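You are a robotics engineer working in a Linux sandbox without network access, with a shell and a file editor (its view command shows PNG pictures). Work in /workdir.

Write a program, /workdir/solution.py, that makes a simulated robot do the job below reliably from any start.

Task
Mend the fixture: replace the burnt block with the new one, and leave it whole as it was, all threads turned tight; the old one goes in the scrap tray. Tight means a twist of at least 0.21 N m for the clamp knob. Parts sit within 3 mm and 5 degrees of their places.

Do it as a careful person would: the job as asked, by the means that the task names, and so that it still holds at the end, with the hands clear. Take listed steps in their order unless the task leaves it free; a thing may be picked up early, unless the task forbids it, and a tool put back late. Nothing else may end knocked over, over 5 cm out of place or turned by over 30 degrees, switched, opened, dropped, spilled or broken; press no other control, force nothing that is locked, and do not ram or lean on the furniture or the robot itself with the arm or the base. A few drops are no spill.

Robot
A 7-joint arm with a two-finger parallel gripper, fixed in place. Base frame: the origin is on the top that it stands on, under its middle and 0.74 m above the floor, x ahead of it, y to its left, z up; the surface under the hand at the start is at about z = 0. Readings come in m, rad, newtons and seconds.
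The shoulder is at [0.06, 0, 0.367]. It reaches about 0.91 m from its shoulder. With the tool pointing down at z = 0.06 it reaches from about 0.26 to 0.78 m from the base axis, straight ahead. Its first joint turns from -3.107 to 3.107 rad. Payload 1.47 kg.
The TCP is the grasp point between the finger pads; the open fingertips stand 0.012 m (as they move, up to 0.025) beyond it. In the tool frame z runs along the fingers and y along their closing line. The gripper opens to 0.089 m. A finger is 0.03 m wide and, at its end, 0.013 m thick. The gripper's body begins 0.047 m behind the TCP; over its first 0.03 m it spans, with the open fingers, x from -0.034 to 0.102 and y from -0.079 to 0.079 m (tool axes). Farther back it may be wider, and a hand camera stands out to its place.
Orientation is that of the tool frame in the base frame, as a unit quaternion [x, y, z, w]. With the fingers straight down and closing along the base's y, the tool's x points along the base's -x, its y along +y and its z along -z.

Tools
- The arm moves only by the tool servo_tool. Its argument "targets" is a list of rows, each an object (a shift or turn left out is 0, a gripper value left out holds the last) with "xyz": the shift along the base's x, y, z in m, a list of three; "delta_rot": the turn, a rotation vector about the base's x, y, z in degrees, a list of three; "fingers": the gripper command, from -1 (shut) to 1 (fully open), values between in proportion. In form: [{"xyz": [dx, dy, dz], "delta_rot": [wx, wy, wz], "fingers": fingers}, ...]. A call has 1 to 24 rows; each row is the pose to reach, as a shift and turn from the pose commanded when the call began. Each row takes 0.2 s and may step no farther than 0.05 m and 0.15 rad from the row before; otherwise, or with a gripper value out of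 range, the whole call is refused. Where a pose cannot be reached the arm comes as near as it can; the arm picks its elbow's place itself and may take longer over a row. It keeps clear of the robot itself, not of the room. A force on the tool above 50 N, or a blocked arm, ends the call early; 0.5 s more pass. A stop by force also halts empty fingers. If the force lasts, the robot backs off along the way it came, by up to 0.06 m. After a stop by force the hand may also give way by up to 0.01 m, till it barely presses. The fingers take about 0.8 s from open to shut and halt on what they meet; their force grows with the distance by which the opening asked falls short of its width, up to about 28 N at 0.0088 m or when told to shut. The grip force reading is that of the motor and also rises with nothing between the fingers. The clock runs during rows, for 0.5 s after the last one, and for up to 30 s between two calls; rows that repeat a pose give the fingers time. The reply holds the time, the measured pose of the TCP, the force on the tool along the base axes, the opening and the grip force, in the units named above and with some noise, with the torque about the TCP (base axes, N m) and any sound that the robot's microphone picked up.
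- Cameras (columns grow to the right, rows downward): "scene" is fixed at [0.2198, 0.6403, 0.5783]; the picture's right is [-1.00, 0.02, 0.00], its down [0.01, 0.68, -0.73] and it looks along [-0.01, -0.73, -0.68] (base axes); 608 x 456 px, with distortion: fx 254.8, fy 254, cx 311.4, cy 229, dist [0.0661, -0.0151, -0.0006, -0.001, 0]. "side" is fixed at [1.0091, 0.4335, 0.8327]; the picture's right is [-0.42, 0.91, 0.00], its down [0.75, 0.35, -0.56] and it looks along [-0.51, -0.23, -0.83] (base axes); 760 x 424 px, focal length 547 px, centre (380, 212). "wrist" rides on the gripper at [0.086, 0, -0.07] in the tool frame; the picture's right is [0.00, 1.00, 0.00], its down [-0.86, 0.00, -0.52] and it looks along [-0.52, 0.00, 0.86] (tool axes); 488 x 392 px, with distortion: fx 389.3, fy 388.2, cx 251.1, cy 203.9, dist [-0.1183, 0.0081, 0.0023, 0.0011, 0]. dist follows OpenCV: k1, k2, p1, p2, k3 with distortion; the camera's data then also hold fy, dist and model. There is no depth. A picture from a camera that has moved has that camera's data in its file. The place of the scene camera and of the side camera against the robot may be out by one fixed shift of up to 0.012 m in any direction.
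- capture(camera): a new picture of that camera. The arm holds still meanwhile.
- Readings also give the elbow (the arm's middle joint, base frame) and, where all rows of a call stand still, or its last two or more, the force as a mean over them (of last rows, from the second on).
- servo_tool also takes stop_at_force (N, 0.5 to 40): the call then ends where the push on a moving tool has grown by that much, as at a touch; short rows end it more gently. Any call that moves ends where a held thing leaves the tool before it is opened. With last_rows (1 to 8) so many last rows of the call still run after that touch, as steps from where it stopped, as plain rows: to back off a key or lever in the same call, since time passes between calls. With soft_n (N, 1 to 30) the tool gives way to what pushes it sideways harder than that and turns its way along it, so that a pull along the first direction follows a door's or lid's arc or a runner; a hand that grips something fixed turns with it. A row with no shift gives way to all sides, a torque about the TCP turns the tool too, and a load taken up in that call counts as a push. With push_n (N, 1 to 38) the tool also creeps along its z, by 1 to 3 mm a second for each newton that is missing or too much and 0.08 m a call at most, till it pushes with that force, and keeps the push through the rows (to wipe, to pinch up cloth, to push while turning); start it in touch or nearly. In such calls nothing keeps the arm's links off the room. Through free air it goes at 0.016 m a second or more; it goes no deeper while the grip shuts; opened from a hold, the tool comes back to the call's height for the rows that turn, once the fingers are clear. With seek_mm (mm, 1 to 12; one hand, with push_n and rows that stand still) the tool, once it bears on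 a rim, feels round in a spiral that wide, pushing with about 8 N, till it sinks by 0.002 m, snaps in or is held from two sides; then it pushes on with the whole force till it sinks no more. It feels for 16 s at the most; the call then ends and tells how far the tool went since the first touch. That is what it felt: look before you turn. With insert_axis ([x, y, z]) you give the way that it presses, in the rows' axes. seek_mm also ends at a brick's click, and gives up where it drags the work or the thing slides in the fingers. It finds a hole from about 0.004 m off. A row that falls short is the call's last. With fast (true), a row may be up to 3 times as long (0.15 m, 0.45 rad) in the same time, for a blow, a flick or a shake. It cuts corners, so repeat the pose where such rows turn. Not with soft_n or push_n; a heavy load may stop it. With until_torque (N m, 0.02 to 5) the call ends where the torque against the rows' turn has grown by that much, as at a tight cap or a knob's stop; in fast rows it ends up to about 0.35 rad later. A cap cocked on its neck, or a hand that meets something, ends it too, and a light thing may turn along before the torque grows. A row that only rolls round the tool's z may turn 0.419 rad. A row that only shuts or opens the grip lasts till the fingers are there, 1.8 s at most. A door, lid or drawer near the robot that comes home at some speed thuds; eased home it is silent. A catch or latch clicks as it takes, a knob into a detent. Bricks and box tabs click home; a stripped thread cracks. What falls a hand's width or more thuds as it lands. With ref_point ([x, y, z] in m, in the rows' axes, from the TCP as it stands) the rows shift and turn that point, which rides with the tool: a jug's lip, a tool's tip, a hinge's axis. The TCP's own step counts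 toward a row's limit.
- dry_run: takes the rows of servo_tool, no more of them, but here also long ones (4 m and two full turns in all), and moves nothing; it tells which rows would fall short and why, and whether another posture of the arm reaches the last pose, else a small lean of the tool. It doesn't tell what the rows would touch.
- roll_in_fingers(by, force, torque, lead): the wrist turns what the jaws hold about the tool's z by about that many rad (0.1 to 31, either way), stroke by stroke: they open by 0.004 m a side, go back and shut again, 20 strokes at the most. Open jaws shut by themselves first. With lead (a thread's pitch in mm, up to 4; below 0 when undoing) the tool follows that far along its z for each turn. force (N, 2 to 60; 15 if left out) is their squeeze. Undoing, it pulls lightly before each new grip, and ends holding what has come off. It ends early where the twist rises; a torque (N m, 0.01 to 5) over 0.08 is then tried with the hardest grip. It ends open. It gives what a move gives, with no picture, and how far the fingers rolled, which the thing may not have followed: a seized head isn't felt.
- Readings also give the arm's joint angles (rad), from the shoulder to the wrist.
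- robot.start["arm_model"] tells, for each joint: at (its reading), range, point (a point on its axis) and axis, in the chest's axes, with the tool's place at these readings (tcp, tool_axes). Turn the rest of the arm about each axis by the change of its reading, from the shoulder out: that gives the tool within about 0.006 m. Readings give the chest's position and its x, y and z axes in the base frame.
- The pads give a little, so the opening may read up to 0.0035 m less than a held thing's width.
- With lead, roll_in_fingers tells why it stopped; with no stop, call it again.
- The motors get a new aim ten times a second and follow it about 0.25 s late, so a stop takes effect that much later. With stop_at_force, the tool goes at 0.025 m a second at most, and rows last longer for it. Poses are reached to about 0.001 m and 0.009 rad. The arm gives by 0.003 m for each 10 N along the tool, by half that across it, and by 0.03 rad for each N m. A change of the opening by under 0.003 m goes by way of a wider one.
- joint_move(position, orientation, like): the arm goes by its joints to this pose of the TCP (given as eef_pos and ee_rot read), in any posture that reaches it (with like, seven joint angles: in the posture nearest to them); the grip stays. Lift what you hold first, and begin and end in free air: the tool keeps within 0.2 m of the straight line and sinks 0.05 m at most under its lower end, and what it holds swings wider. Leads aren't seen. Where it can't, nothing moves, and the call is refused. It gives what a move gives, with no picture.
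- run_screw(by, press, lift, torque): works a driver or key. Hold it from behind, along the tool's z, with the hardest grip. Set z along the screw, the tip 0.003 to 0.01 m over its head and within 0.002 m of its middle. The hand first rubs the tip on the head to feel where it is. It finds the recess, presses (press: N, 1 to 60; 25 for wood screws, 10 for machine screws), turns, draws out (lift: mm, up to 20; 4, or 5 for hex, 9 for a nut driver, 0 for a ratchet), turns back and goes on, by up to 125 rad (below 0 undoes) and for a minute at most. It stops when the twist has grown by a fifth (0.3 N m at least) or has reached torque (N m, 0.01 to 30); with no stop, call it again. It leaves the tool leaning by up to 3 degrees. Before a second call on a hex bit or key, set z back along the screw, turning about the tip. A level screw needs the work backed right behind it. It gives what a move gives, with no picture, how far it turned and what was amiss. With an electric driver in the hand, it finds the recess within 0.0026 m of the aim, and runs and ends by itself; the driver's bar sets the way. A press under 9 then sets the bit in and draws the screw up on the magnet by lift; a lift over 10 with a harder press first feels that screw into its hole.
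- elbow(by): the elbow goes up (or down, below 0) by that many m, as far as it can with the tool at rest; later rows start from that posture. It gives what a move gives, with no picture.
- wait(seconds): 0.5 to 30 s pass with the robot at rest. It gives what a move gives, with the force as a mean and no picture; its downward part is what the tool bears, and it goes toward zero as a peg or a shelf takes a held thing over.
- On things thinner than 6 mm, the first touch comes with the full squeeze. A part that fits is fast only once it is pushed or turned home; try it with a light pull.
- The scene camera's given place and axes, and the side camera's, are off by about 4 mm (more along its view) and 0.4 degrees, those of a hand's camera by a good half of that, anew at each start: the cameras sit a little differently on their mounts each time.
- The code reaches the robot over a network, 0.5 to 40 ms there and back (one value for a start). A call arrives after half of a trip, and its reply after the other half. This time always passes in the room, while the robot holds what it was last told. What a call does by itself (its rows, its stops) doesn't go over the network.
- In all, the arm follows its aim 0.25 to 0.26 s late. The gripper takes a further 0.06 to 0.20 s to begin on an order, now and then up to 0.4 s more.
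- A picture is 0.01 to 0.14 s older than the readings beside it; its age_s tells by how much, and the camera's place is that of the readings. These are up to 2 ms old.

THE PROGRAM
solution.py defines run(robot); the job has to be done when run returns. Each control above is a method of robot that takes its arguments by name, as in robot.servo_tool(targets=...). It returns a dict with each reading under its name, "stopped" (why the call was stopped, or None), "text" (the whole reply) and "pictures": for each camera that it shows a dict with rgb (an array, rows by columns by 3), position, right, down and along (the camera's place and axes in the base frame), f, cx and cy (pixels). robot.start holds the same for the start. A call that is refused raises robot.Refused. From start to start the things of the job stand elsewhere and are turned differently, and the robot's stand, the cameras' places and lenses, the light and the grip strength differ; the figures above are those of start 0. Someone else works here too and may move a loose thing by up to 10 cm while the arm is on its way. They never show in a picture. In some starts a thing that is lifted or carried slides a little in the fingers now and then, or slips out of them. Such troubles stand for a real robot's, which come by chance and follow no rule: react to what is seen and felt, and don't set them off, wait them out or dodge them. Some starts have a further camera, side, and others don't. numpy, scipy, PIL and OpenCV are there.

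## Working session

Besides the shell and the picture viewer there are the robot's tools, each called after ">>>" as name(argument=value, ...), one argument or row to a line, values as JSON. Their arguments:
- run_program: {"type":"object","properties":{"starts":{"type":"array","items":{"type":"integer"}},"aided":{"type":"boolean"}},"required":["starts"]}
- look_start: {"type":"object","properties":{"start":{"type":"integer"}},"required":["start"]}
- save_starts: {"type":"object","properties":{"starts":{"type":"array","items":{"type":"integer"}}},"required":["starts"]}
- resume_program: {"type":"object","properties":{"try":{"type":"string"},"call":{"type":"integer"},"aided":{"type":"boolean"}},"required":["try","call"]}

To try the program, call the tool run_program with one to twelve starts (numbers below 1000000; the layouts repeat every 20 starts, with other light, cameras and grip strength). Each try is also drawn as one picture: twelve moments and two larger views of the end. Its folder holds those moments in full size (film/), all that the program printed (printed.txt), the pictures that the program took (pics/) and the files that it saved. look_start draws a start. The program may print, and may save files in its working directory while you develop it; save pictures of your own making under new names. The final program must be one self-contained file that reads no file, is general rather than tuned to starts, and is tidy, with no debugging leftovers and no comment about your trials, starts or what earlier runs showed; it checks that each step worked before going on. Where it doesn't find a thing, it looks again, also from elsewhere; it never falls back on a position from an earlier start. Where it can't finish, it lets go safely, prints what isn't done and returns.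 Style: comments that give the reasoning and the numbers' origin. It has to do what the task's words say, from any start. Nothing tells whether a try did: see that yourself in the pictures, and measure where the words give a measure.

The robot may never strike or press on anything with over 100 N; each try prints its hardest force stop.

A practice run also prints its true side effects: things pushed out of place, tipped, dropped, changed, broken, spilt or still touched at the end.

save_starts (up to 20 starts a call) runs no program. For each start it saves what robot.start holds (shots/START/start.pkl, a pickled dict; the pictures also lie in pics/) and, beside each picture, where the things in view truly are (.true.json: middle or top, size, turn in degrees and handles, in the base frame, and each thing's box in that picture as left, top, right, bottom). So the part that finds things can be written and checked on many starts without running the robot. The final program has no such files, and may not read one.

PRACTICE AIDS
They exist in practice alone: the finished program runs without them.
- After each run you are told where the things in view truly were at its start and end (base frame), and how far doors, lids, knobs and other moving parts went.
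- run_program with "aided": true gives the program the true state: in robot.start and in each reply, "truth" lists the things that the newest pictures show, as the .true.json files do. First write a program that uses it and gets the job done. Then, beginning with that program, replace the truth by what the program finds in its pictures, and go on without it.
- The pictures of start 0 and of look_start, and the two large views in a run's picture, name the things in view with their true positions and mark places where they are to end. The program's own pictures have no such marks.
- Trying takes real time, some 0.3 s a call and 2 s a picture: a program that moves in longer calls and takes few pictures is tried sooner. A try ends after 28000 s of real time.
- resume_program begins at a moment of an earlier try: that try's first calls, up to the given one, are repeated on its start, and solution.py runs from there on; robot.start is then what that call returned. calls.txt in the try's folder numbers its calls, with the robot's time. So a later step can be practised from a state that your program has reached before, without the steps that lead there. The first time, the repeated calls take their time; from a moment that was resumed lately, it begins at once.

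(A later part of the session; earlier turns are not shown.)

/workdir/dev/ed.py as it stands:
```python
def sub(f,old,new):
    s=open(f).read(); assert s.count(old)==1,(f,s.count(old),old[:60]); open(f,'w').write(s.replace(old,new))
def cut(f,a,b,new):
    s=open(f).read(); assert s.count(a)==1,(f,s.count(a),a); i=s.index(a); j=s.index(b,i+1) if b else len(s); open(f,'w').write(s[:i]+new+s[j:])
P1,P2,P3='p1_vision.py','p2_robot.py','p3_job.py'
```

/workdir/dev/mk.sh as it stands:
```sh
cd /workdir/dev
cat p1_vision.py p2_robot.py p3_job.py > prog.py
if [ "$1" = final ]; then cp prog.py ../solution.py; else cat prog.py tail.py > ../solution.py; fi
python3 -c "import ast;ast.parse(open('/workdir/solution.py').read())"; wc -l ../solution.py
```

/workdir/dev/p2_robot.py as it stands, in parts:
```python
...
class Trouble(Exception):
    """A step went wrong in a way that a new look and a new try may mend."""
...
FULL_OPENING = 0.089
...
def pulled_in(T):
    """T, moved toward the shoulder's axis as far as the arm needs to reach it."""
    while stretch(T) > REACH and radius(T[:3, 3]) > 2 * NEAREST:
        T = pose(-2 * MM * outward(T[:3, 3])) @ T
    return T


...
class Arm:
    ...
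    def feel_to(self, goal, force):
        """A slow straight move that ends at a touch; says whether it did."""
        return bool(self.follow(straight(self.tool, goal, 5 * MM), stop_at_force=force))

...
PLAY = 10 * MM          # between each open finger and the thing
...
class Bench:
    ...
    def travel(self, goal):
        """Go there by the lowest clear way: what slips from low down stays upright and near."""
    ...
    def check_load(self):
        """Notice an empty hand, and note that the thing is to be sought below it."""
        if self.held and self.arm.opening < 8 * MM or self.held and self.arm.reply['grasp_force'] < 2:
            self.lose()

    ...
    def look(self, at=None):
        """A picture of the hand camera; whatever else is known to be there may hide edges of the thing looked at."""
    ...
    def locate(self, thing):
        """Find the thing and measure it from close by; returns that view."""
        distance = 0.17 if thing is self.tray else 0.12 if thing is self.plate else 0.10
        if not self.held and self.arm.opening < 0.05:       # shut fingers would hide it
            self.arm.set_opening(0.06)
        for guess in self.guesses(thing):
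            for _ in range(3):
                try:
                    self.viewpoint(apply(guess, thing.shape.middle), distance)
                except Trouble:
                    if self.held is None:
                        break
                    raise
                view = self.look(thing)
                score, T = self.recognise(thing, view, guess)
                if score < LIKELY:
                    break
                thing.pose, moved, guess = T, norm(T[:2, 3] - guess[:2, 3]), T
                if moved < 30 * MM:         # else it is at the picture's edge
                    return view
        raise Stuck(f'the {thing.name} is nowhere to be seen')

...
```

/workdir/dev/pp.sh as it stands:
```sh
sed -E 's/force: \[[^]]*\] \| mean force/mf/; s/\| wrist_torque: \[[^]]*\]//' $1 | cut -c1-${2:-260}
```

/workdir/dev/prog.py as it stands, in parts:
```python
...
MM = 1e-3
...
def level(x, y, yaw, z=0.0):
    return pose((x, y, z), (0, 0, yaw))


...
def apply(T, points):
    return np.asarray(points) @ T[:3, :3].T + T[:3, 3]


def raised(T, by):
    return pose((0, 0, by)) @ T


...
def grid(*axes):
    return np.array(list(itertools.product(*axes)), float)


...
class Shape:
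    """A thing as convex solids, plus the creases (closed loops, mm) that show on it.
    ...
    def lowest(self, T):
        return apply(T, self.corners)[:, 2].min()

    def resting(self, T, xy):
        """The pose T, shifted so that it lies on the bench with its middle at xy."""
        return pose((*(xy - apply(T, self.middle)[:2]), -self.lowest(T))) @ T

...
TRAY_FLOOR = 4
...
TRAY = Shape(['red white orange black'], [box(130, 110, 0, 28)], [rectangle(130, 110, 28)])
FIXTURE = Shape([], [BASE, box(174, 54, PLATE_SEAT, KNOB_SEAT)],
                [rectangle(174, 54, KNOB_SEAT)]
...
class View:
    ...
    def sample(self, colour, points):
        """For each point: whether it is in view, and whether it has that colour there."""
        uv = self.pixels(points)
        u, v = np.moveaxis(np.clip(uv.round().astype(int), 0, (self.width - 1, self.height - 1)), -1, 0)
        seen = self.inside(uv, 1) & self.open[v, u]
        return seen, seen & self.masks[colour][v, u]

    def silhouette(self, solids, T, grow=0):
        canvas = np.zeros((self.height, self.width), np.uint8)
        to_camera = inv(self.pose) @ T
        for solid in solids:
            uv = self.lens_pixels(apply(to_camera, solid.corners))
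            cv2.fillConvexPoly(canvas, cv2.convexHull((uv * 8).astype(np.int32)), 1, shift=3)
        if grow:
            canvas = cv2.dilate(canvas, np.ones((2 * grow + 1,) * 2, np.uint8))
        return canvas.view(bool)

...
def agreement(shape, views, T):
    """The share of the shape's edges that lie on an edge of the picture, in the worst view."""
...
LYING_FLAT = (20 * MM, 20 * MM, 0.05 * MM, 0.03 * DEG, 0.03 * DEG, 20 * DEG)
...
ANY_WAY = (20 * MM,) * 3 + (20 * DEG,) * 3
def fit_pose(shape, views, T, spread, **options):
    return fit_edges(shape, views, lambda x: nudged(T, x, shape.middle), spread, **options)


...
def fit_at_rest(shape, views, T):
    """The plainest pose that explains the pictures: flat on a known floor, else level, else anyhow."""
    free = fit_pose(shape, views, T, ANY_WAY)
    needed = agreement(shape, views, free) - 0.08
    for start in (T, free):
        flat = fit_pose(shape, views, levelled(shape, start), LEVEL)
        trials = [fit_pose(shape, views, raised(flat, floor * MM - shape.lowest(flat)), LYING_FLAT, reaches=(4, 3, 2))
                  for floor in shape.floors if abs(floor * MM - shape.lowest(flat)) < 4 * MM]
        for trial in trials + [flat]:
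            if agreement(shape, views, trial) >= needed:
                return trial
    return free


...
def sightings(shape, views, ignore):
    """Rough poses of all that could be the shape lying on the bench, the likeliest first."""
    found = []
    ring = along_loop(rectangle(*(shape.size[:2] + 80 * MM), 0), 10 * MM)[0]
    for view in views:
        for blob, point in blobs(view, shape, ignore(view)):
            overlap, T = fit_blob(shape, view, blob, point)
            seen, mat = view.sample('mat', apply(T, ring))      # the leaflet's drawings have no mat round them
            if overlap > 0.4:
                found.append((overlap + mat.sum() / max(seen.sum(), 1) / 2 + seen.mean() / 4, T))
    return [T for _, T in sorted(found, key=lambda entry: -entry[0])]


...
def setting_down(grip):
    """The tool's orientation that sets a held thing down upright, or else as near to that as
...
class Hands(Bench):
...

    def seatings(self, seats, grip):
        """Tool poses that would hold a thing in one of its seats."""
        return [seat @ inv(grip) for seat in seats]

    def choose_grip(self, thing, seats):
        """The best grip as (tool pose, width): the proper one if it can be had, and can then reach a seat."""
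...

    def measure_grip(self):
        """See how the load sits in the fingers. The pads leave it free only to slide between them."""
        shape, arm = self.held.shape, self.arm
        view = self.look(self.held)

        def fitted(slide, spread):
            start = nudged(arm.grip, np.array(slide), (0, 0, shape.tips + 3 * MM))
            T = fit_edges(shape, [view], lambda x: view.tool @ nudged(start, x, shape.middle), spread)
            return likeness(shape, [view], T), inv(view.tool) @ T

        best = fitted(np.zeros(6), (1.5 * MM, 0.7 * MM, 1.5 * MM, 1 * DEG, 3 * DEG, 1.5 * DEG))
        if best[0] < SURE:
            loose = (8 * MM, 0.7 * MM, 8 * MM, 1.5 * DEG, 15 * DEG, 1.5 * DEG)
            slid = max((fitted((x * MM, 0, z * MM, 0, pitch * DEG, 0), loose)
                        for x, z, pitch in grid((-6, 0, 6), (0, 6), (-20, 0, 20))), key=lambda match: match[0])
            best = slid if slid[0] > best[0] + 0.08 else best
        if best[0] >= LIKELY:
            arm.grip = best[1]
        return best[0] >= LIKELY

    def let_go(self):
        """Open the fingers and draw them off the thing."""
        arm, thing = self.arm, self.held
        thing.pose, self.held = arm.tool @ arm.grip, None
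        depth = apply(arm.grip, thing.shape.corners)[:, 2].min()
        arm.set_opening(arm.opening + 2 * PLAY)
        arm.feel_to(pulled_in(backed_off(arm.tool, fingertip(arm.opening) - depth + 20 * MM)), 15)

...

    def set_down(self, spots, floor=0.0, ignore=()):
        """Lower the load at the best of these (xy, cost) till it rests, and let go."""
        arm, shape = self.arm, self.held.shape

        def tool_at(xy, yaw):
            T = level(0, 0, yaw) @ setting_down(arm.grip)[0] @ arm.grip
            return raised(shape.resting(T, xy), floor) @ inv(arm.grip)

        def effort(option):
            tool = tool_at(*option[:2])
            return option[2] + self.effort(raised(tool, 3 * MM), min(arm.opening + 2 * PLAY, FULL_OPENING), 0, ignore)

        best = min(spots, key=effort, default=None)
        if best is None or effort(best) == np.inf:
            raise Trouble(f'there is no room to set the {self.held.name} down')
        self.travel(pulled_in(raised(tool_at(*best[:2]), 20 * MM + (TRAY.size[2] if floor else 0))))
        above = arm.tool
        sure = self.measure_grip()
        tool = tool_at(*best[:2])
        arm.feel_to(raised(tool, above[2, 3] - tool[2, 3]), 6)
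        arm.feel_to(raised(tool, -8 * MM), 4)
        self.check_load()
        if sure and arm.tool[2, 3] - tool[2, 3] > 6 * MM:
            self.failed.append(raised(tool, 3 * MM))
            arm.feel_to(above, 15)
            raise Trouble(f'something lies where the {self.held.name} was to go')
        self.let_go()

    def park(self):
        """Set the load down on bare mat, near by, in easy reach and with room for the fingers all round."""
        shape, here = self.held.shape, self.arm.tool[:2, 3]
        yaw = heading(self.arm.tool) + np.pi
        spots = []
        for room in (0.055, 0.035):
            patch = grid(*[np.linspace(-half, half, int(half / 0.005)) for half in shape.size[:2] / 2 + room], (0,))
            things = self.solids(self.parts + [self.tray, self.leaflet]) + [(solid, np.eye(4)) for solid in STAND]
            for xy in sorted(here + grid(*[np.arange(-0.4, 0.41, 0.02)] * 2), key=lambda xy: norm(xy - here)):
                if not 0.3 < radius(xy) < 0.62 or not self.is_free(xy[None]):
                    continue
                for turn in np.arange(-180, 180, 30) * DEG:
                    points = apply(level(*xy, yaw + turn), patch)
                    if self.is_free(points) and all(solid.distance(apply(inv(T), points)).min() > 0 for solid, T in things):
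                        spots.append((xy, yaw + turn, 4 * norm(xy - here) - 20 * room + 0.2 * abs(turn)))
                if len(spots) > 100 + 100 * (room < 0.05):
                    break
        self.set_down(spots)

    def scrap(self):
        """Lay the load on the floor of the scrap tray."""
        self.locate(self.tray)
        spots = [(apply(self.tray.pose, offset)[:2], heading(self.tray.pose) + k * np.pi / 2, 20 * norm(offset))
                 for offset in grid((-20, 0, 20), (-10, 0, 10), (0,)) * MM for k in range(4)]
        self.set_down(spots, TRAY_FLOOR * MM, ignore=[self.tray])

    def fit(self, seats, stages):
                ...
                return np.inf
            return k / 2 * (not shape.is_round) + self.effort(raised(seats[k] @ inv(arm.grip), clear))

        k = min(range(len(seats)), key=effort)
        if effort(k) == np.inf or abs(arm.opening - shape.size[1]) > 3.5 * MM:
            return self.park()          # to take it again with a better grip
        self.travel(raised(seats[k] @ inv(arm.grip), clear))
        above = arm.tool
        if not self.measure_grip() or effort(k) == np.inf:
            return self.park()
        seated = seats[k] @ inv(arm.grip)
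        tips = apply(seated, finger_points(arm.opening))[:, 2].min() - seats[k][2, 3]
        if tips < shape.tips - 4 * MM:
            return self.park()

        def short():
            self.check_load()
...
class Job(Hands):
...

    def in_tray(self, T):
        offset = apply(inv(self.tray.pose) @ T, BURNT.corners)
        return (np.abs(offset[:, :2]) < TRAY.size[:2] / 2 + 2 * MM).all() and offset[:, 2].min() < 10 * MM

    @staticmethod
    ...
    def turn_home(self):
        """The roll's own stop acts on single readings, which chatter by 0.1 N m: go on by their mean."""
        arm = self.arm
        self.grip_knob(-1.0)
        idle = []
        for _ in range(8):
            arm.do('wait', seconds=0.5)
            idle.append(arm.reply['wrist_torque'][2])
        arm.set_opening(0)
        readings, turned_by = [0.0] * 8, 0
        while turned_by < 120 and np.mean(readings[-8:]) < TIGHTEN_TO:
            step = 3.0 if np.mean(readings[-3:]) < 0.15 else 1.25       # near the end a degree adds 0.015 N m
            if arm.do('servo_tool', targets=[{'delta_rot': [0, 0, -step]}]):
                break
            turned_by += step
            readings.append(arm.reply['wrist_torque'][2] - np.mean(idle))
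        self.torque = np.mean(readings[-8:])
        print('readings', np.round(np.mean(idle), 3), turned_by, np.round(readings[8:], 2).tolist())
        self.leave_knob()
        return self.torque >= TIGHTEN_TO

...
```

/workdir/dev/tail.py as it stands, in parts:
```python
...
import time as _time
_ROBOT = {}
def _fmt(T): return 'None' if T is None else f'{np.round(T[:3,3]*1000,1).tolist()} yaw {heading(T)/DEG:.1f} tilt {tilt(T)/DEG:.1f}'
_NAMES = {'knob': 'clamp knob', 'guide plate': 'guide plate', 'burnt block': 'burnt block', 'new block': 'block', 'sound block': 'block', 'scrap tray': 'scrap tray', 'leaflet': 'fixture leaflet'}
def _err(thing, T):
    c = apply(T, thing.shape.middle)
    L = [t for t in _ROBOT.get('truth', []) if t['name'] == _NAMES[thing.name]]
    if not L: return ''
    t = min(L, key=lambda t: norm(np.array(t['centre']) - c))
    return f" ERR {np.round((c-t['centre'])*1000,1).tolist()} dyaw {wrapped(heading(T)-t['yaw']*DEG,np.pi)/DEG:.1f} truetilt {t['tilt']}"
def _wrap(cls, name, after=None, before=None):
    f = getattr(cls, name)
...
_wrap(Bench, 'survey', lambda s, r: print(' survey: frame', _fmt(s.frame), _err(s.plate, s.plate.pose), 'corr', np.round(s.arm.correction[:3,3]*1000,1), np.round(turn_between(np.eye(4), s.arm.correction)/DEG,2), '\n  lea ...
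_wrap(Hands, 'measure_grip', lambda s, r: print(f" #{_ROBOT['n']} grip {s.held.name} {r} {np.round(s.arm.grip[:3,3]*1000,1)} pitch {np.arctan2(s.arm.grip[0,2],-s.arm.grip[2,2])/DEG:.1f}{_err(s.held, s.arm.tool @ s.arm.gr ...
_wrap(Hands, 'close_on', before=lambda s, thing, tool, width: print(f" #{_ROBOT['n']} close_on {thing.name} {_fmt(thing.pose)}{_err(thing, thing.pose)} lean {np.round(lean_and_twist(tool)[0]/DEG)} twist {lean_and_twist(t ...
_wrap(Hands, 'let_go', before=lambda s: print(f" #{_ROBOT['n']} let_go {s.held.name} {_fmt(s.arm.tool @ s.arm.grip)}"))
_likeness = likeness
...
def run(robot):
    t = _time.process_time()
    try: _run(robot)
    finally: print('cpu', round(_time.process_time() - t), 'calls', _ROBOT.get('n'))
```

>>> run_program(
  starts=[0,18],
  aided=true,
)

```text
start 0: the program ran to its end; ended at 810 s after 349 calls; force stops 0; side effects: none; picture: runs/012_start0/film.png
truly, at the start (base frame, m): block middle [0.572, 0.15, 0.026], turned -180.0 degrees; block middle [0.756, 0.249, 0.01], turned -113.0 degrees; guide plate middle [0.52, 0.15, 0.036], turned -180.0 degrees; clamp knob middle [0.52, 0.15, 0.057], turned -180.0 degrees; burnt block middle [0.468, 0.15, 0.026], turned -180.0 degrees; scrap top [0.251, 0.218, 0.004], turned -174.0 degrees; scrap tray middle [0.251, 0.218, 0.014], turned -174.0 degrees; exchange stand middle [0.738, 0.086, 0.005], turned -160.0 degrees
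truly, at the end (base frame, m): block middle [0.572, 0.15, 0.026], turned 180.0 degrees; block middle [0.468, 0.15, 0.026], turned 180.0 degrees; guide plate middle [0.519, 0.149, 0.036], turned 180.0 degrees; clamp knob middle [0.52, 0.15, 0.057], turned 65.0 degrees; burnt block middle [0.267, 0.22, 0.014], turned -174.0 degrees; scrap top [0.251, 0.218, 0.004], turned -174.0 degrees; fixture leaflet middle [0.517, -0.14, 0.133], turned 171.0 degrees; exchange stand middle [0.738, 0.086, 0.005], turned -160.0 degrees
, 0.01, -0.01] | width: 0.0514 | grasp_force: 0.2
   #302 settled [ 0.2 -0.2 -0.2] [ 0.2 -0.1  0. ]
   #303 t=674.2 roll_in_fingers {'by': 31, 'lead': 1.25, 'torque': 0.2, 'force': 25} [0.5195, 0.1499, 0.0827] j7 3.05 force: [-0.3, -0.1, 0.0] | mean force: [-0.06, 0.03, -0.07] | wrist_torque: [-0.02, 0.0, -0.01] | width: 0.0472 | grasp_force: 0.1 | fingers rolled: 19.199 | strokes: 7
   #304 t=675.2 servo_tool {} [0.5195, 0.1498, 0.0826] j7 3.05 force: [0.0, -0.4, -0.3] | mean force: [0.13, 0.19, 0.23] | wrist_torque: [-0.01, -0.02, -0.01] | width: 0.0522 | grasp_force: 0.1
      like 1.00 edges 1.00 colour 0.93
 #307 recognise knob 1.00 [520.2, 149.5, 45.8] yaw -3.3 tilt 0.0 ERR [0.2, -0.5, 0.8] dyaw 72.7 truetilt 0
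   #308 t=683.6 servo_tool {} [0.5202, 0.1502, 0.1633] j7 1.31 force: [0.1, -0.3, 1.4] | mean force: [0.28, -0.01, -0.19] | wrist_torque: [0.01, -0.04, 0.02] | width: 0.0522 | grasp_force: 0.1
   #311 settled [ 0.2  0.1 -0.3] [-0.1  0.2  0.3]
   #312 t=764.9 roll_in_fingers {'by': 31, 'lead': 1.25, 'torque': 0.2, 'force': 25} [0.5201, 0.1502, 0.078] j7 2.01 force: [-0.5, 0.6, -0.9] | mean force: [-0.07, 0.33, 0.23] | wrist_torque: [-0.02, 0.03, 0.0] | width: 0.0471 | grasp_force: 0.1 | fingers rolled: 18.361 | strokes: 8 | stopped: the twist at the wrist rose to the torque asked for
   #313 t=765.9 servo_tool {} [0.5201, 0.1502, 0.0779] j7 2.01 force: [-0.1, 0.5, 0.1] | mean force: [-0.17, 0.18, -0.02] | wrist_torque: [0.01, 0.01, 0.02] | width: 0.0527 | grasp_force: 0.1
      like 1.00 edges 1.00 colour 0.92
 #316 recognise knob 1.00 [520.2, 149.5, 42.3] yaw 2.8 tilt 0.0 ERR [0.2, -0.5, 0.3] dyaw -83.2 truetilt 0
   #317 t=772.4 servo_tool {} [0.5198, 0.1496, 0.1588] j7 1.40 force: [-0.2, 0.4, -0.8] | mean force: [0.33, -0.15, 0.05] | wrist_torque: [-0.02, -0.02, 0.01] | width: 0.0527 | grasp_force: 0.0
   #322 settled [ 0.4  0.1 -0.5] [-0.2  0.  -0. ]
   #331 t=792.6 servo_tool {} [0.5201, 0.1502, 0.0767] j7 -1.04 force: [-1.1, -1.0, -0.2] | mean force: [-0.64, 0.1, 0.43] | wrist_torque: [-0.02, 0.02, 0.02] | width: 0.031 | grasp_force: 27.9
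readings 0.011 24.0 [0.15, 0.14, 0.22, 0.17, 0.23, 0.18, 0.22, 0.27, 0.37, 0.43, 0.28, 0.37, 0.38, 0.38, 0.44]
   #347 t=805.0 servo_tool {} [0.5209, 0.1501, 0.0777] j7 -0.68 force: [0.1, 0.0, -0.3] | mean force: [-0.31, -0.23, -0.83] | wrist_torque: [0.02, 0.01, -0.04] | width: 0.0518 | grasp_force: 0.1
done: put the knob on and tighten it
The fixture is mended; the knob took 0.36 N m.
cpu 55 calls 349

start 18: the program ran to its end; ended at 771 s after 343 calls; force stops 0; side effects: tn burnt was dropped, not set down; picture: runs/012_start18/film.png
truly, at the start (base frame, m): block middle [0.572, 0.25, 0.026], turned -180.0 degrees; block middle [0.483, 0.143, 0.01], turned -111.0 degrees; guide plate middle [0.52, 0.25, 0.036], turned -180.0 degrees; clamp knob middle [0.52, 0.25, 0.057], turned -180.0 degrees; burnt block middle [0.468, 0.25, 0.026], turned -180.0 degrees; scrap top [0.332, 0.209, 0.004], turned -168.0 degrees; fixture leaflet middle [0.518, -0.012, 0.133], turned 179.0 degrees; scrap tray middle [0.332, 0.209, 0.014], turned -168.0 degrees
truly, at the end (base frame, m): block middle [0.572, 0.25, 0.026], turned 180.0 degrees; block middle [0.468, 0.25, 0.026], turned 180.0 degrees; guide plate middle [0.52, 0.249, 0.036], turned 180.0 degrees; clamp knob middle [0.52, 0.25, 0.057], turned 50.0 degrees; burnt block middle [0.331, 0.211, 0.014], turned 12.0 degrees; scrap top [0.332, 0.209, 0.004], turned -168.0 degrees; fixture leaflet middle [0.517, -0.013, 0.133], turned 180.0 degrees; scrap tray middle [0.332, 0.209, 0.014], turned -168.0 degrees; exchange stand middle [0.731, 0.266, 0.005], turned 151.0 degrees
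0.02, 0.0] | width: 0.0519 | grasp_force: 0.1
   #288 settled [-0.1  0.1 -0.5] [-0.   0.1  0.2]
   #289 t=697.0 roll_in_fingers {'by': 31, 'lead': 1.25, 'torque': 0.2, 'force': 25} [0.5198, 0.2498, 0.079] j7 2.91 force: [-0.9, 0.7, 0.4] | mean force: [0.07, -0.14, -0.15] | wrist_torque: [0.03, 0.0, 0.0] | width: 0.0471 | grasp_force: 0.1 | fingers rolled: 19.024 | strokes: 7
   #290 t=698.0 servo_tool {} [0.5198, 0.2498, 0.0789] j7 2.91 force: [-0.9, 0.7, -0.1] | mean force: [0.0, 0.09, 0.13] | wrist_torque: [0.01, -0.02, 0.01] | width: 0.0523 | grasp_force: 0.1
      like 0.98 edges 0.98 colour 0.95
 #293 recognise knob 0.98 [520.2, 249.4, 43.2] yaw -2.0 tilt 0.0 ERR [0.2, -0.6, 1.2] dyaw -88.0 truetilt 0
   #294 t=706.1 servo_tool {} [0.5198, 0.2506, 0.159] j7 1.42 force: [0.3, 0.3, -0.3] | mean force: [0.06, 0.03, -0.1] | wrist_torque: [0.02, -0.01, 0.04] | width: 0.0523 | grasp_force: 0.0
   #297 settled [-0.1 -0.2  0.2] [-0.1  0.1  0.3]
   #298 t=725.3 roll_in_fingers {'by': 31, 'lead': 1.25, 'torque': 0.2, 'force': 25} [0.5198, 0.25, 0.0782] j7 0.12 force: [-1.0, 0.1, -0.3] | mean force: [-0.1, 0.05, -0.08] | wrist_torque: [0.0, 0.04, 0.0] | width: 0.0472 | grasp_force: 0.1 | fingers rolled: 0.035 | strokes: 2 | stopped: the twist at the wrist rose to the torque asked for
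   #299 t=726.2 servo_tool {} [0.5198, 0.25, 0.0782] j7 0.12 force: [0.1, 0.1, 0.2] | mean force: [-0.12, 0.03, 0.16] | wrist_torque: [-0.01, 0.02, -0.01] | width: 0.052 | grasp_force: 0.1
      like 1.00 edges 1.00 colour 0.96
 #302 recognise knob 1.00 [520.2, 250.0, 42.7] yaw -0.2 tilt 0.0 ERR [0.2, 0.0, 0.7] dyaw -75.2 truetilt 0
   #303 t=731.0 servo_tool {} [0.5209, 0.2496, 0.1575] j7 0.09 force: [-0.1, -0.6, -0.4] | mean force: [0.16, -0.19, 0.14] | wrist_torque: [0.0, -0.01, 0.0] | width: 0.052 | grasp_force: 0.0
   #312 settled [ 0.8  0.1 -0. ] [-0.  -0.5 -0.1]
   #321 t=751.0 servo_tool {} [0.5199, 0.2507, 0.0774] j7 -0.91 force: [-2.3, -0.5, 0.6] | mean force: [-0.83, -0.35, 0.44] | wrist_torque: [-0.02, -0.05, -0.06] | width: 0.0312 | grasp_force: 28.0
readings -0.005 27.25 [0.22, 0.3, 0.22, 0.18, 0.22, 0.34, 0.22, 0.3, 0.32, 0.3, 0.26, 0.36, 0.38, 0.3, 0.26, 0.48, 0.44, 0.34, 0.46]
   #341 t=766.5 servo_tool {} [0.5203, 0.2504, 0.0772] j7 -0.52 force: [0.1, -0.2, -0.1] | mean force: [0.03, -0.12, -0.05] | wrist_torque: [0.04, 0.0, 0.01] | width: 0.0521 | grasp_force: 0.1
done: put the knob on and tighten it
The fixture is mended; the knob took 0.38 N m.
cpu 43 calls 343
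```

```bash
cd /workdir; bash dev/pp.sh runs/012_start18/printed.txt 220 | head -150
```

```text
   #1 t=1.0 servo_tool {} [0.4622, -0.0271, 0.3127] j7 2.30 mf: [0.07, 0.23, -0.1]  | width: 0.0889 | grasp_force: 0.1
   #3 t=3.6 elbow {'by': 0.12350572824647865} [0.4628, -0.027, 0.3689] j7 2.89 force: [-0.1, -0.1, 0.0]  | width: 0.0889 | grasp_force: 0.0
   #5 t=11.7 joint_move {'position': [0.4459, 0.1411, 0.37], 'orientation': [-0.678, 0.736, 0.001, -0.002], 'like': [np.float64(0.35053841072204256), 0, 0, 2.142, 0.241, 1.244, 1.798]} [0.4458, 0.1408, 0.3692] j7 1.98 fo
 survey: frame [519.9, 250.0, -0.0] yaw -0.3 tilt 0.0  ERR [-0.1, 0.0, -0.0] dyaw -0.3 truetilt 0 corr [-1.5  1.6 -3.5] [-0.1   0.31  0.32] 
  leaflet [517.0, -12.6, 0.0] yaw 179.0 tilt 0.0 
  tray [331.9, 209.6, 0.0] yaw 13.0 tilt 0.0 
  new [481.6, 143.3, 0.0] yaw 69.0 tilt 0.0 pocket -52
done: find the fixture, the new block and the tray
      like 0.99 edges 0.99 colour 0.96
 #23 recognise knob 0.99 [520.3, 249.3, 43.2] yaw -1.3 tilt 0.0 ERR [0.3, -0.7, 1.2] dyaw -1.3 truetilt 0
   #24 t=55.4 servo_tool {} [0.5198, 0.2508, 0.1579] j7 1.50 mf: [-0.09, -0.1, 0.1]  | width: 0.052 | grasp_force: 0.1
   #33 settled [ 0.8 -0.2  0.2] [0.4 0.2 0.2]
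   #34 t=133.6 roll_in_fingers {'by': -31, 'lead': -1.25, 'force': 25} [0.52, 0.2502, 0.0817] j7 -2.81 mf: [-0.03, 0.11, 0.01]  | width: 0.0471 | grasp_force: 0.1 | fingers rolled: -15.882 | strokes: 6
   #35 t=134.5 servo_tool {} [0.52, 0.2502, 0.0816] j7 -2.81 mf: [-0.36, 0.2, -0.02]  | width: 0.052 | grasp_force: 0.1
      like 0.99 edges 0.99 colour 0.96
 #38 recognise knob 0.99 [519.4, 250.5, 46.3] yaw -2.1 tilt 0.0 ERR [-0.6, 0.5, 1.3] dyaw -12.1 truetilt 0
   #39 t=142.7 servo_tool {} [0.5189, 0.2496, 0.1625] j7 -1.31 mf: [0.01, 0.13, -0.21]  | width: 0.052 | grasp_force: 0.1
   #48 settled [-0.7  0.3  0. ] [-0.1 -0.  -0.4]
   #49 t=219.5 roll_in_fingers {'by': -31, 'lead': -1.25, 'force': 25} [0.52, 0.2501, 0.0845] j7 -2.77 mf: [0.04, 0.27, -0.18]  | width: 0.0473 | grasp_force: 0.0 | fingers rolled: -15.882 | strokes: 6
   #50 t=220.4 servo_tool {} [0.52, 0.2501, 0.0845] j7 -2.77 mf: [0.1, 0.14, -0.29]  | width: 0.0522 | grasp_force: 0.1
      like 0.99 edges 0.99 colour 0.96
 #53 recognise knob 0.99 [519.9, 250.3, 49.5] yaw -1.8 tilt 0.0 ERR [-0.1, 0.3, 1.5] dyaw -22.8 truetilt 0
   #54 t=228.4 servo_tool {} [0.5206, 0.2499, 0.1653] j7 -1.30 mf: [-0.06, 0.27, -0.03]  | width: 0.0522 | grasp_force: 0.0
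   #63 settled [ 0.8 -0.3 -0.7] [-0.  -0.   0.1]
   #64 t=261.9 roll_in_fingers {'by': -31, 'lead': -1.25, 'force': 25} [0.5195, 0.2499, 0.0892] j7 -2.75 force: [0.3, -0.3, -0.1]  | width: 0.0315 | grasp_force: 28.1 | fingers rolled: -6.458 | strokes: 3 | stopped: it h
   #65 t=262.6 servo_tool {} [0.5195, 0.2499, 0.0892] j7 -2.75 mf: [-0.15, 0.03, -0.09]  | width: 0.0315 | grasp_force: 27.7
   #68 t=269.6 elbow {'by': 0.027758080176866762} [0.359, 0.369, 0.0552] j7 -1.79 force: [0.7, 0.1, 0.5]  | width: 0.0315 | grasp_force: 28.6
      like 0.85 edges 0.85 colour 0.98
 #69 grip knob True [ 0.4 -0.7 35.1] pitch 0.3 ERR [-0.7, -0.5, 0.1] dyaw 7.7 truetilt 0
   #71 t=272.2 servo_tool {'stop_at_force': 4} [0.3613, 0.3713, 0.0359] j7 -1.79 force: [0.4, 0.8, 0.8]  | width: 0.0315 | grasp_force: 28.2 | stopped in row 6: the force on the tool changed by as much as was asked; the 
 #71 let_go knob [360.4, 371.0, 0.8] yaw -21.3 tilt 0.6
   #72 t=273.6 servo_tool {} [0.3605, 0.3706, 0.0358] j7 -1.79 mf: [0.13, 0.03, 0.03]  | width: 0.0513 | grasp_force: 0.0
      like 1.00 edges 1.00 colour 0.92
 #75 recognise knob 1.00 [360.5, 370.9, 0.0] yaw -17.9 tilt 0.0 ERR [0.5, -0.1, 0.0] dyaw 11.1 truetilt 0
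done: take the knob off
      like 1.00 edges 1.00 colour 0.86
 #77 recognise guide plate 1.00 [519.9, 250.0, 30.0] yaw -0.2 tilt 0.0 ERR [-0.1, -0.0, -0.0] dyaw -0.2 truetilt 0
   #78 t=282.6 servo_tool {} [0.5196, 0.2495, 0.1576] j7 -1.75 mf: [0.11, 0.16, -0.04]  | width: 0.0739 | grasp_force: 0.0
      like 0.95 edges 0.95 colour 0.77
 #80 close_on guide plate [519.8, 249.6, 30.0] yaw -0.1 tilt 0.0 ERR [-0.2, -0.4, -0.0] dyaw -0.1 truetilt 0 lean [-0. -0.  0.] twist -2.64 w 0.054
   #82 settled [ 0.   0.2 -0.1] [-0.1 -0.1 -0. ]
   #83 t=290.2 servo_tool {} [0.5197, 0.2493, 0.0545] j7 -2.57 mf: [-0.03, -0.1, -0.09]  | width: 0.054 | grasp_force: 27.6
      like 0.98 edges 0.98 colour 0.80
 #86 grip guide plate True [-0.9 -0.8 24.8] pitch 5.3 ERR [-0.3, -0.3, -0.0] dyaw -0.2 truetilt 5
   #88 t=300.7 servo_tool {'stop_at_force': 4} [0.2631, 0.3703, 0.0292] j7 -2.04 force: [-0.4, -0.1, -1.8]  | width: 0.054 | grasp_force: 27.5 | stopped in row 5: the force on the tool changed by as much as was asked; th
 #88 let_go guide plate [261.8, 369.6, 4.4] yaw -0.4 tilt 0.4
   #89 t=301.8 servo_tool {} [0.2628, 0.3701, 0.0293] j7 -2.04 mf: [-0.08, -0.05, -0.34]  | width: 0.0734 | grasp_force: 0.0
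      like 0.92 edges 0.92 colour 0.85
 #92 recognise guide plate 0.92 [261.2, 369.7, -0.0] yaw -0.3 tilt 0.0 ERR [0.2, -0.3, -0.0] dyaw -0.3 truetilt 0
done: take the plate off
      like 0.73 edges 0.73 colour 0.90
 #94 recognise burnt block 0.73 [469.5, 249.5, 16.0] yaw -0.3 tilt 0.0 ERR [1.5, -0.5, 0.0] dyaw -0.3 truetilt 0
   #95 t=313.3 servo_tool {} [0.4674, 0.2495, 0.1274] j7 -1.50 mf: [0.27, 0.16, -0.02]  | width: 0.0496 | grasp_force: 0.0
      like 0.62 edges 0.62 colour 0.88
 #97 close_on burnt block [467.2, 250.1, 17.2] yaw -0.4 tilt 0.0 ERR [-0.8, 0.1, 1.2] dyaw -0.4 truetilt 0 lean [ 0.  0. -0.] twist -2.58 w 0.030
   #103 settled [ 0.  -0.1  0.4] [ 0.2 -0.2  0. ]
   #104 t=324.0 servo_tool {} [0.467, 0.2502, 0.0495] j7 -2.44 mf: [-0.05, -0.03, 0.08]  | width: 0.0302 | grasp_force: 28.0
 #107 recognise scrap tray 0.00 [334.0, 206.2, -6.7] yaw 12.1 tilt 0.0 ERR [2.0, -2.8, -6.7] dyaw 0.1 truetilt 0
      like 0.90 edges 0.90 colour 1.00
 #111 recognise scrap tray 0.90 [333.8, 207.4, -5.7] yaw 12.4 tilt 0.0 ERR [1.8, -1.6, -5.7] dyaw 0.4 truetilt 0
   #112 t=336.4 servo_tool {} [0.3349, 0.2078, 0.1843] j7 -1.38 force: [0.1, -0.2, -0.3]  | width: 0.0001 | grasp_force: 21.5 | heard: thud | stopped in row 7: the held thing left the tool; the commanded pose is now the 
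the burnt block has slipped out of the fingers; trying again
   #113 t=337.7 servo_tool {} [0.3348, 0.2078, 0.1842] j7 -1.38 mf: [-0.33, 0.16, 0.14]  | width: 0.0604 | grasp_force: 0.1
      like 0.00 edges 0.86 colour 0.00
 #115 recognise burnt block 0.98 [403.2, 101.2, 20.0] yaw 177.6 tilt 180.0 ERR [-0.8, 0.2, -0.0] dyaw -0.4 truetilt 180
      like 0.99 edges 0.99 colour 0.98
 #117 recognise burnt block 0.99 [403.7, 100.3, 17.3] yaw 178.2 tilt 180.0 ERR [-0.3, -0.7, -2.7] dyaw 0.2 truetilt 180
   #118 t=344.8 servo_tool {} [0.4015, 0.1007, 0.1104] j7 -1.32 mf: [0.09, 0.25, 0.11]  | width: 0.0644 | grasp_force: 0.0
      like 0.84 edges 0.84 colour 0.98
 #120 close_on burnt block [403.6, 100.7, 18.6] yaw 178.2 tilt 180.0 ERR [-0.4, -0.3, -1.4] dyaw 0.2 truetilt 180 lean [-8.  3.  0.] twist -1.25 w 0.044
   #122 settled [ 0.3 -0.3 -0.3] [0.1 0.  0.1]
   #123 t=350.8 servo_tool {} [0.4044, 0.103, 0.0272] j7 -0.84 mf: [0.97, 1.25, 1.84]  | width: 0.0438 | grasp_force: 28.2
 #126 recognise scrap tray 0.00 [332.3, 205.0, -7.0] yaw 12.1 tilt 0.0 ERR [0.3, -4.0, -7.0] dyaw 0.1 truetilt 0
 #130 recognise scrap tray 0.00 [332.4, 205.6, -7.1] yaw 12.1 tilt 0.0 ERR [0.4, -3.4, -7.1] dyaw 0.1 truetilt 0
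      like 0.82 edges 0.82 colour 1.00
 #144 recognise scrap tray 0.82 [332.0, 210.0, -3.2] yaw 12.2 tilt 0.0 ERR [-0.0, 1.0, -3.2] dyaw 0.2 truetilt 0
      like 0.80 edges 0.80 colour 0.99
 #146 grip burnt block True [-0.4 -0.2  9.1] pitch 170.3 ERR [0.1, -1.4, 0.3] dyaw -0.8 truetilt 179
   #148 t=391.3 servo_tool {'stop_at_force': 4} [0.3321, 0.2068, 0.0338] j7 1.15 force: [0.2, -0.4, -0.2]  | width: 0.0438 | grasp_force: 28.1 | stopped in row 12: the force on the tool changed by as much as was asked; t
 #148 let_go burnt block [331.9, 208.8, 24.9] yaw 11.2 tilt 179.8
   #149 t=392.5 servo_tool {} [0.331, 0.2071, 0.0336] j7 1.14 mf: [-0.06, -0.11, 0.1]  | width: 0.0641 | grasp_force: 0.0
      like 0.92 edges 0.92 colour 0.90
 #152 recognise burnt block 0.92 [330.4, 212.3, 21.3] yaw 12.4 tilt 176.3 ERR [-0.8, 0.7, -2.7] dyaw 0.4 truetilt 180
done: scrap the burnt block
      like 0.95 edges 0.95 colour 0.97
 #154 recognise new block 0.95 [481.8, 145.0, -2.7] yaw 67.1 tilt 5.0 ERR [-1.2, 1.2, -2.8] dyaw -1.9 truetilt 0
   #155 t=402.9 servo_tool {} [0.4821, 0.1438, 0.109] j7 1.22 mf: [0.15, 0.09, 0.12]  | width: 0.0501 | grasp_force: 0.1
      like 0.00 edges 0.00 colour 0.00
the new block is no longer as it was; trying again
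      like 0.00 edges 0.00 colour 0.00
 #159 recognise new block 0.98 [557.6, 149.2, -0.0] yaw 66.7 tilt 0.0 ERR [-0.4, -0.8, -0.0] dyaw -0.3 truetilt 0
      like 1.00 edges 1.00 colour 0.94
 #161 recognise new block 1.00 [557.7, 149.7, -0.0] yaw 66.6 tilt 0.0 ERR [-0.3, -0.3, -0.0] dyaw -0.4 truetilt 0
   #162 t=414.6 servo_tool {} [0.5552, 0.1484, 0.1106] j7 -0.52 mf: [0.21, 0.2, 0.16]  | width: 0.0501 | grasp_force: 0.0
      like 0.92 edges 0.92 colour 0.95
 #164 close_on new block [557.6, 149.7, -0.3] yaw 66.6 tilt 0.0 ERR [-0.4, -0.3, -0.3] dyaw -0.4 truetilt 0 lean [-0.  0.  0.] twist -0.87 w 0.030
   #172 settled [ 0.6 -0.4  0.2] [-0.2 -0.3  0.1]
   #173 t=424.2 servo_tool {} [0.5582, 0.1493, 0.0317] j7 -0.67 mf: [-0.34, 0.15, 0.26]  | width: 0.0298 | grasp_force: 28.1
      like 0.76 edges 0.76 colour 0.93
 #176 grip new block True [ 0.1 -1.  32. ] pitch -1.9 ERR [-0.3, 0.7, -0.5] dyaw -0.7 truetilt 0
   #182 settled [-0.1  0.3 -0.6] [ 0.   0.1 -0.3]
   #183 t=435.8 servo_tool {'stop_at_force': 5} [0.469, 0.2499, 0.0483] j7 0.53 force: [-0.5, -0.7, -0.1]  | width: 0.0298 | grasp_force: 27.8 | stopped in row 2: the force on the tool changed by as much as was asked; th
 #183 let_go new block [468.0, 250.7, 16.4] yaw -0.6 tilt 0.0
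   #184 t=437.0 servo_tool {} [0.469, 0.2499, 0.0483] j7 0.53 mf: [-0.09, -0.05, -0.08]  | width: 0.0501 | grasp_force: 0.0
      like 0.94 edges 0.94 colour 0.95
 #187 recognise new block 0.94 [468.3, 249.6, 16.0] yaw -0.3 tilt 0.0 ERR [0.3, -0.4, -0.0] dyaw -0.3 truetilt 0
done: fit the new block
      like 1.00 edges 1.00 colour 0.86
 #189 recognise guide plate 1.00 [260.9, 368.9, -1.7] yaw -0.3 tilt 3.5 ERR [-0.0, -0.7, -1.8] dyaw -0.3 truetilt 0
   #190 t=446.2 servo_tool {} [0.2615, 0.3695, 0.1268] j7 0.63 mf: [-0.04, -0.09, 0.01]  | width: 0.074 | grasp_force: 0.1
      like 0.75 edges 0.75 colour 0.82
 #192 close_on guide plate [261.4, 369.9, -0.0] yaw -0.2 tilt 0.0 ERR [0.4, -0.1, -0.0] dyaw -0.2 truetilt 0 lean [ 0.  0. -0.] twist 1.08 w 0.054
   #198 settled [ 0.  -0.4  0. ] [ 0.2 -0.4 -0.2]
   #199 t=456.3 servo_tool {} [0.2612, 0.3695, 0.0248] j7 1.24 mf: [-0.09, 0.16, 0.39]  | width: 0.0541 | grasp_force: 27.8
   #200 t=458.7 servo_tool {'stop_at_force': 15} [0.2616, 0.3696, 0.0636] j7 1.20 force: [-0.5, 0.3, 0.2]  | width: 0.0001 | grasp_force: 20.3 | stopped in row 9: the held thing left the tool; the commanded pose is now t
the guide plate has slipped out of the fingers; trying again
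   #201 t=460.1 servo_tool {} [0.2617, 0.3697, 0.0637] j7 1.20 mf: [-0.06, -0.08, -0.2]  | width: 0.0596 | grasp_force: 0.0
      like 1.00 edges 1.00 colour 0.85
 #203 recognise guide plate 1.00 [261.1, 370.0, 0.0] yaw -0.6 tilt 0.0 ERR [0.1, 0.0, 0.0] dyaw -0.6 truetilt 0
   #204 t=463.5 servo_tool {} [0.2618, 0.3687, 0.1277] j7 1.25 mf: [-0.1, 0.03, -0.04]  | width: 0.0737 | grasp_force: 0.1
      like 0.99 edges 0.99 colour 0.82
 #206 close_on guide plate [261.2, 370.1, 0.0] yaw -0.6 tilt 0.0 ERR [0.2, 0.1, 0.0] dyaw -0.6 truetilt 0 lean [ 0.  0. -0.] twist 1.08 w 0.054
   #214 settled [-0.1  0.2 -0.9] [-0.2 -0.1 -0.2]
   #215 t=473.8 servo_tool {} [0.2611, 0.3703, 0.0238] j7 1.25 mf: [-0.05, -0.26, 0.36]  | width: 0.0542 | grasp_force: 28.3
   #216 t=476.5 servo_tool {'stop_at_force': 15} [0.262, 0.371, 0.0649] j7 1.22 force: [0.0, -1.2, 0.5]  | width: 0.0 | grasp_force: 21.8 | stopped in row 9: the held thing left the tool; the commanded pose is now the me
the guide plate has slipped out of the fingers; trying again
   #217 t=477.8 servo_tool {} [0.262, 0.3708, 0.0646] j7 1.22 mf: [0.11, 0.03, 0.19]  | width: 0.0595 | grasp_force: 0.0
      like 1.00 edges 1.00 colour 0.84
 #219 recognise guide plate 1.00 [261.3, 370.5, 0.0] yaw -1.8 tilt 0.0 ERR [-0.7, -0.5, 0.0] dyaw 0.2 truetilt 0
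   #220 t=481.2 servo_tool {} [0.2626, 0.3703, 0.1252] j7 1.27 mf: [-0.2, -0.11, 0.23]  | width: 0.0738 | grasp_force: 0.1
      like 0.95 edges 0.95 colour 0.82
 #222 close_on guide plate [261.9, 370.6, -0.0] yaw -1.8 tilt 0.0 ERR [-0.1, -0.4, -0.0] dyaw 0.2 truetilt 0 lean [ 0.  0. -0.] twist 1.10 w 0.054
   #230 settled [0.2 0.  0.1] [-0.  -0.   0.2]
   #231 t=492.0 servo_tool {} [0.2625, 0.3706, 0.0246] j7 1.25 mf: [-0.13, -0.04, 0.33]  | width: 0.054 | grasp_force: 27.7
      like 0.83 edges 0.83 colour 0.82
 #234 grip guide plate True [-0.5 -0.7 25.1] pitch 0.0 ERR [0.2, 1.2, -0.5] dyaw -0.4 truetilt 0
   #236 settled [-0.1  0.4 -0. ] [-0.2  0.2 -0.1]
   #238 settled [ 0.  -0.1  0.4] [ 0.1 -0.1 -0.1]
   #239 t=503.7 servo_tool {'stop_at_force': 5} [0.5206, 0.2491, 0.0548] j7 0.56 force: [0.7, 0.2, 0.2]  | width: 0.054 | grasp_force: 27.6 | stopped in row 3: the force on the tool changed by as much as was asked; the c
 #239 let_go guide plate [520.0, 249.8, 29.7] yaw -0.4 tilt 0.2
   #240 t=504.8 servo_tool {} [0.5206, 0.2491, 0.0548] j7 0.56 mf: [0.05, 0.22, 0.05]  | width: 0.0738 | grasp_force: 0.1
      like 0.99 edges 0.99 colour 0.85
 #243 recognise guide plate 0.99 [519.9, 249.1, 30.0] yaw -0.3 tilt 0.0 ERR [-0.1, 0.1, 0.0] dyaw -0.3 truetilt 0
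done: put the plate on
      like 0.98 edges 0.98 colour 0.94
 #245 recognise knob 0.98 [364.9, 371.1, 0.0] yaw -17.5 tilt 0.0 ERR [-0.1, 0.1, 0.0] dyaw 13.5 truetilt 0
   #246 t=513.7 servo_tool {} [0.3583, 0.3715, 0.1163] j7 0.72 mf: [-0.18, -0.03, -0.24]  | width: 0.0516 | grasp_force: 0.1
      like 0.92 edges 0.92 colour 0.94
 #248 close_on knob [364.8, 371.3, 0.0] yaw -17.5 tilt 0.0 ERR [-0.2, 0.3, 0.0] dyaw 13.5 truetilt 0 lean [ 0.  0. -0.] twist 0.67 w 0.032
   #256 settled [ 0.2  0.4 -0.1] [ 0.2  0.4 -0.2]
```

View /workdir/runs/012_start18/film.png

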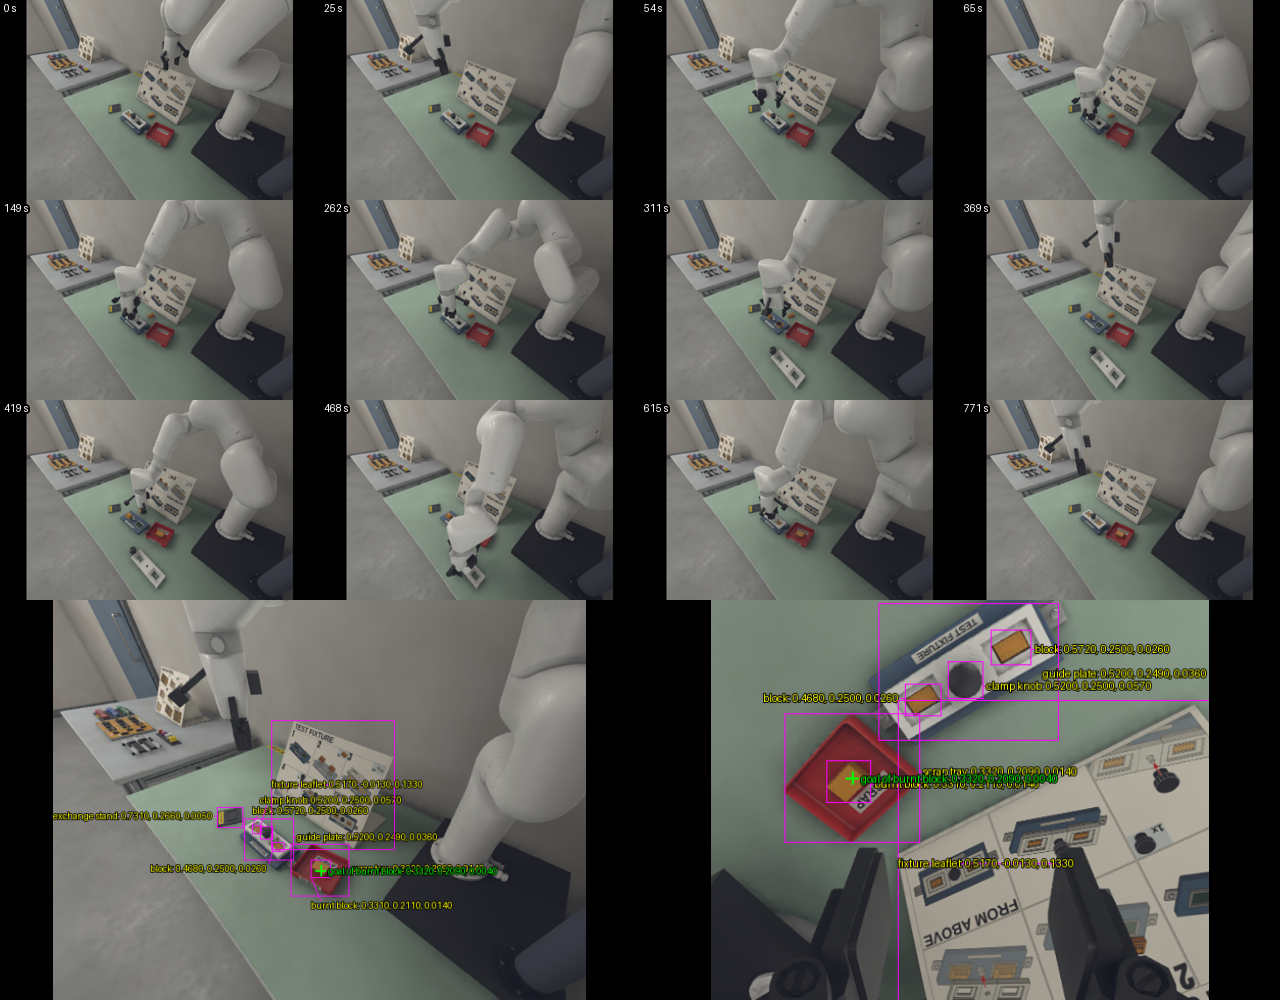

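```bash
cd /workdir/dev; python3 - <<'E'
from ed import *
# fit at rest
sub(P1,'''    free = fit_pose(shape, views, T, ANY_WAY)
    needed = agreement(shape, views, free) - 0.08
''','''    if shape is TRAY:
        return fit_pose(shape, views, T, LYING_FLAT, reaches=(12, 8, 5, 3, 2))
    free = fit_pose(shape, views, T, ANY_WAY)
    needed = agreement(shape, views, free) - 0.08 + 0.05 * min(shape.lowest(free) / MM, 0)     # nothing is under the bench
''')
sub(P3,'''    def seatings(self, seats, grip):
        """Tool poses that would hold a thing in one of its seats."""
        return [seat @ inv(grip) for seat in seats]

''','')
sub(P3,'''points)).min() > 0 for solid, T in things):''','''points)).min() > 5 * MM for solid, T in things):''')
cut(P3,'    def set_down(self','    def park(self','''    def set_down(self, spots, in_tray=False):
        """Lower the load at the best of these (xy, yaw, cost) till it rests, and let go."""
        arm, shape = self.arm, self.held.shape

        def tool_at(xy, yaw):
            T = level(0, 0, yaw) @ setting_down(arm.grip)[0] @ arm.grip
            return raised(shape.resting(T, xy), in_tray * TRAY_FLOOR * MM) @ inv(arm.grip)

        def effort(option):
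            opening = min(arm.opening + 2 * PLAY, FULL_OPENING)
            return option[2] + self.effort(raised(tool_at(*option[:2]), 3 * MM), opening, 0, [self.tray] * in_tray)

        best = min(spots, key=effort, default=None)
        if best is None or effort(best) == np.inf:
            raise Trouble(f'there is no room to set the {self.held.name} down')
        self.travel(pulled_in(raised(tool_at(*best[:2]), 15 * MM + in_tray * TRAY.size[2])))
        above, view = arm.tool, self.look(self.held)
        sure = self.measure_grip(view)
        if in_tray and view.share('mat', apply(self.tray.pose, TRAY_FACE)) > 0.1:
            print('the scrap tray is no longer where it was')
            return self.park()          # to look for it with an empty hand
        tool = tool_at(*best[:2])
        arm.feel_to(raised(tool, above[2, 3] - tool[2, 3]), 6)
        arm.feel_to(raised(tool, -8 * MM), 4)
        self.check_load()
        if sure and arm.tool[2, 3] - tool[2, 3] > 6 * MM:
            self.failed.append(raised(tool, 3 * MM))
            arm.feel_to(above, 15)
            raise Trouble(f'something lies where the {self.held.name} was to go')
        self.let_go()

''')
sub(P3,'''        self.locate(self.tray)
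        spots =''','''        spots =''')
sub(P3,"self.set_down(spots, TRAY_FLOOR * MM, ignore=[self.tray])","self.set_down(spots, in_tray=True)")
sub(P3,'''    def measure_grip(self):''','''    def measure_grip(self, view):''')
sub(P3,'''        shape, arm = self.held.shape, self.arm
        view = self.look(self.held)
''','''        shape, arm = self.held.shape, self.arm
''')
sub(P3,"if not self.measure_grip() or","if not self.measure_grip(self.look(self.held)) or")
sub(P3,'''    def in_tray(self, T):
''','''    def in_tray(self, T):
        """Looks at the tray afresh; that is done now, as a load is never to be carried high."""
        self.locate(self.tray)
''')
sub(P1,'''FIXTURE = Shape(''','''TRAY_FACE = grid(np.linspace(-58, 58, 9), np.linspace(-48, 48, 9), (TRAY_FLOOR,)) * MM
FIXTURE = Shape(''')
sub(P1,'''    def silhouette(self''','''    def share(self, colour, points):
        """Of the points in view, the share that has that colour."""
        seen, has = self.sample(colour, points)
        return has.sum() / max(seen.sum(), 1)

    def silhouette(self''')
sub(P1,'''            seen, mat = view.sample('mat', apply(T, ring))      # the leaflet's drawings have no mat round them
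            if overlap > 0.4:
                found.append((overlap + mat.sum() / max(seen.sum(), 1) / 2 + seen.mean() / 4, T))''','''            seen, mat = view.sample('mat', apply(T, ring))      # the leaflet's drawings have no mat round them
            if overlap > 0.4:
                found.append((overlap + mat.sum() / max(seen.sum(), 1) / 2 + seen.mean() / 4, T))''')
sub(P2,'''        if not self.held and self.arm.opening < 0.05:       # shut fingers would hide it''','''        if self.arm.opening < 0.05:         # shut fingers would hide it''')
sub(P2,'''                except Trouble:
                    if self.held is None:
                        break
                    raise
''','''                except Trouble:
                    break
''')
sub(P3,"        print('readings', np.round(np.mean(idle), 3), turned_by, np.round(readings[8:], 2).tolist())\n","")
sub('tail.py',"_ROBOT = {}\n","""_ROBOT = {}
import builtins as _b, sys as _sys
_LOG = open('log.txt', 'w')
def print(*a, **k):
    _b.print(*a, file=_LOG, flush=True)
    if _sys._getframe(1).f_lineno < _TAIL and not str(a[0]).startswith('done'): _b.print(f"#{_ROBOT.get('n')}", *a)
_TAIL = _sys._getframe().f_lineno
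""")
sub('tail.py',"_wrap(Hands, 'measure_grip', lambda s, r:","_wrap(Hands, 'measure_grip', lambda s, r, v:")
sub('tail.py',"_wrap(Hands, 'let_go',","_wrap(Bench, 'lose', before=lambda s: _b.print(f\"#{_ROBOT['n']} LOST {s.held.name} at foot {_fmt(s.arm.tool @ s.arm.grip)}\"))\n_wrap(Hands, 'let_go',")
sub('tail.py',"finally: print('cpu'","finally: _b.print('cpu'")
E
bash mk.sh
```

```text
1565 ../solution.py
```

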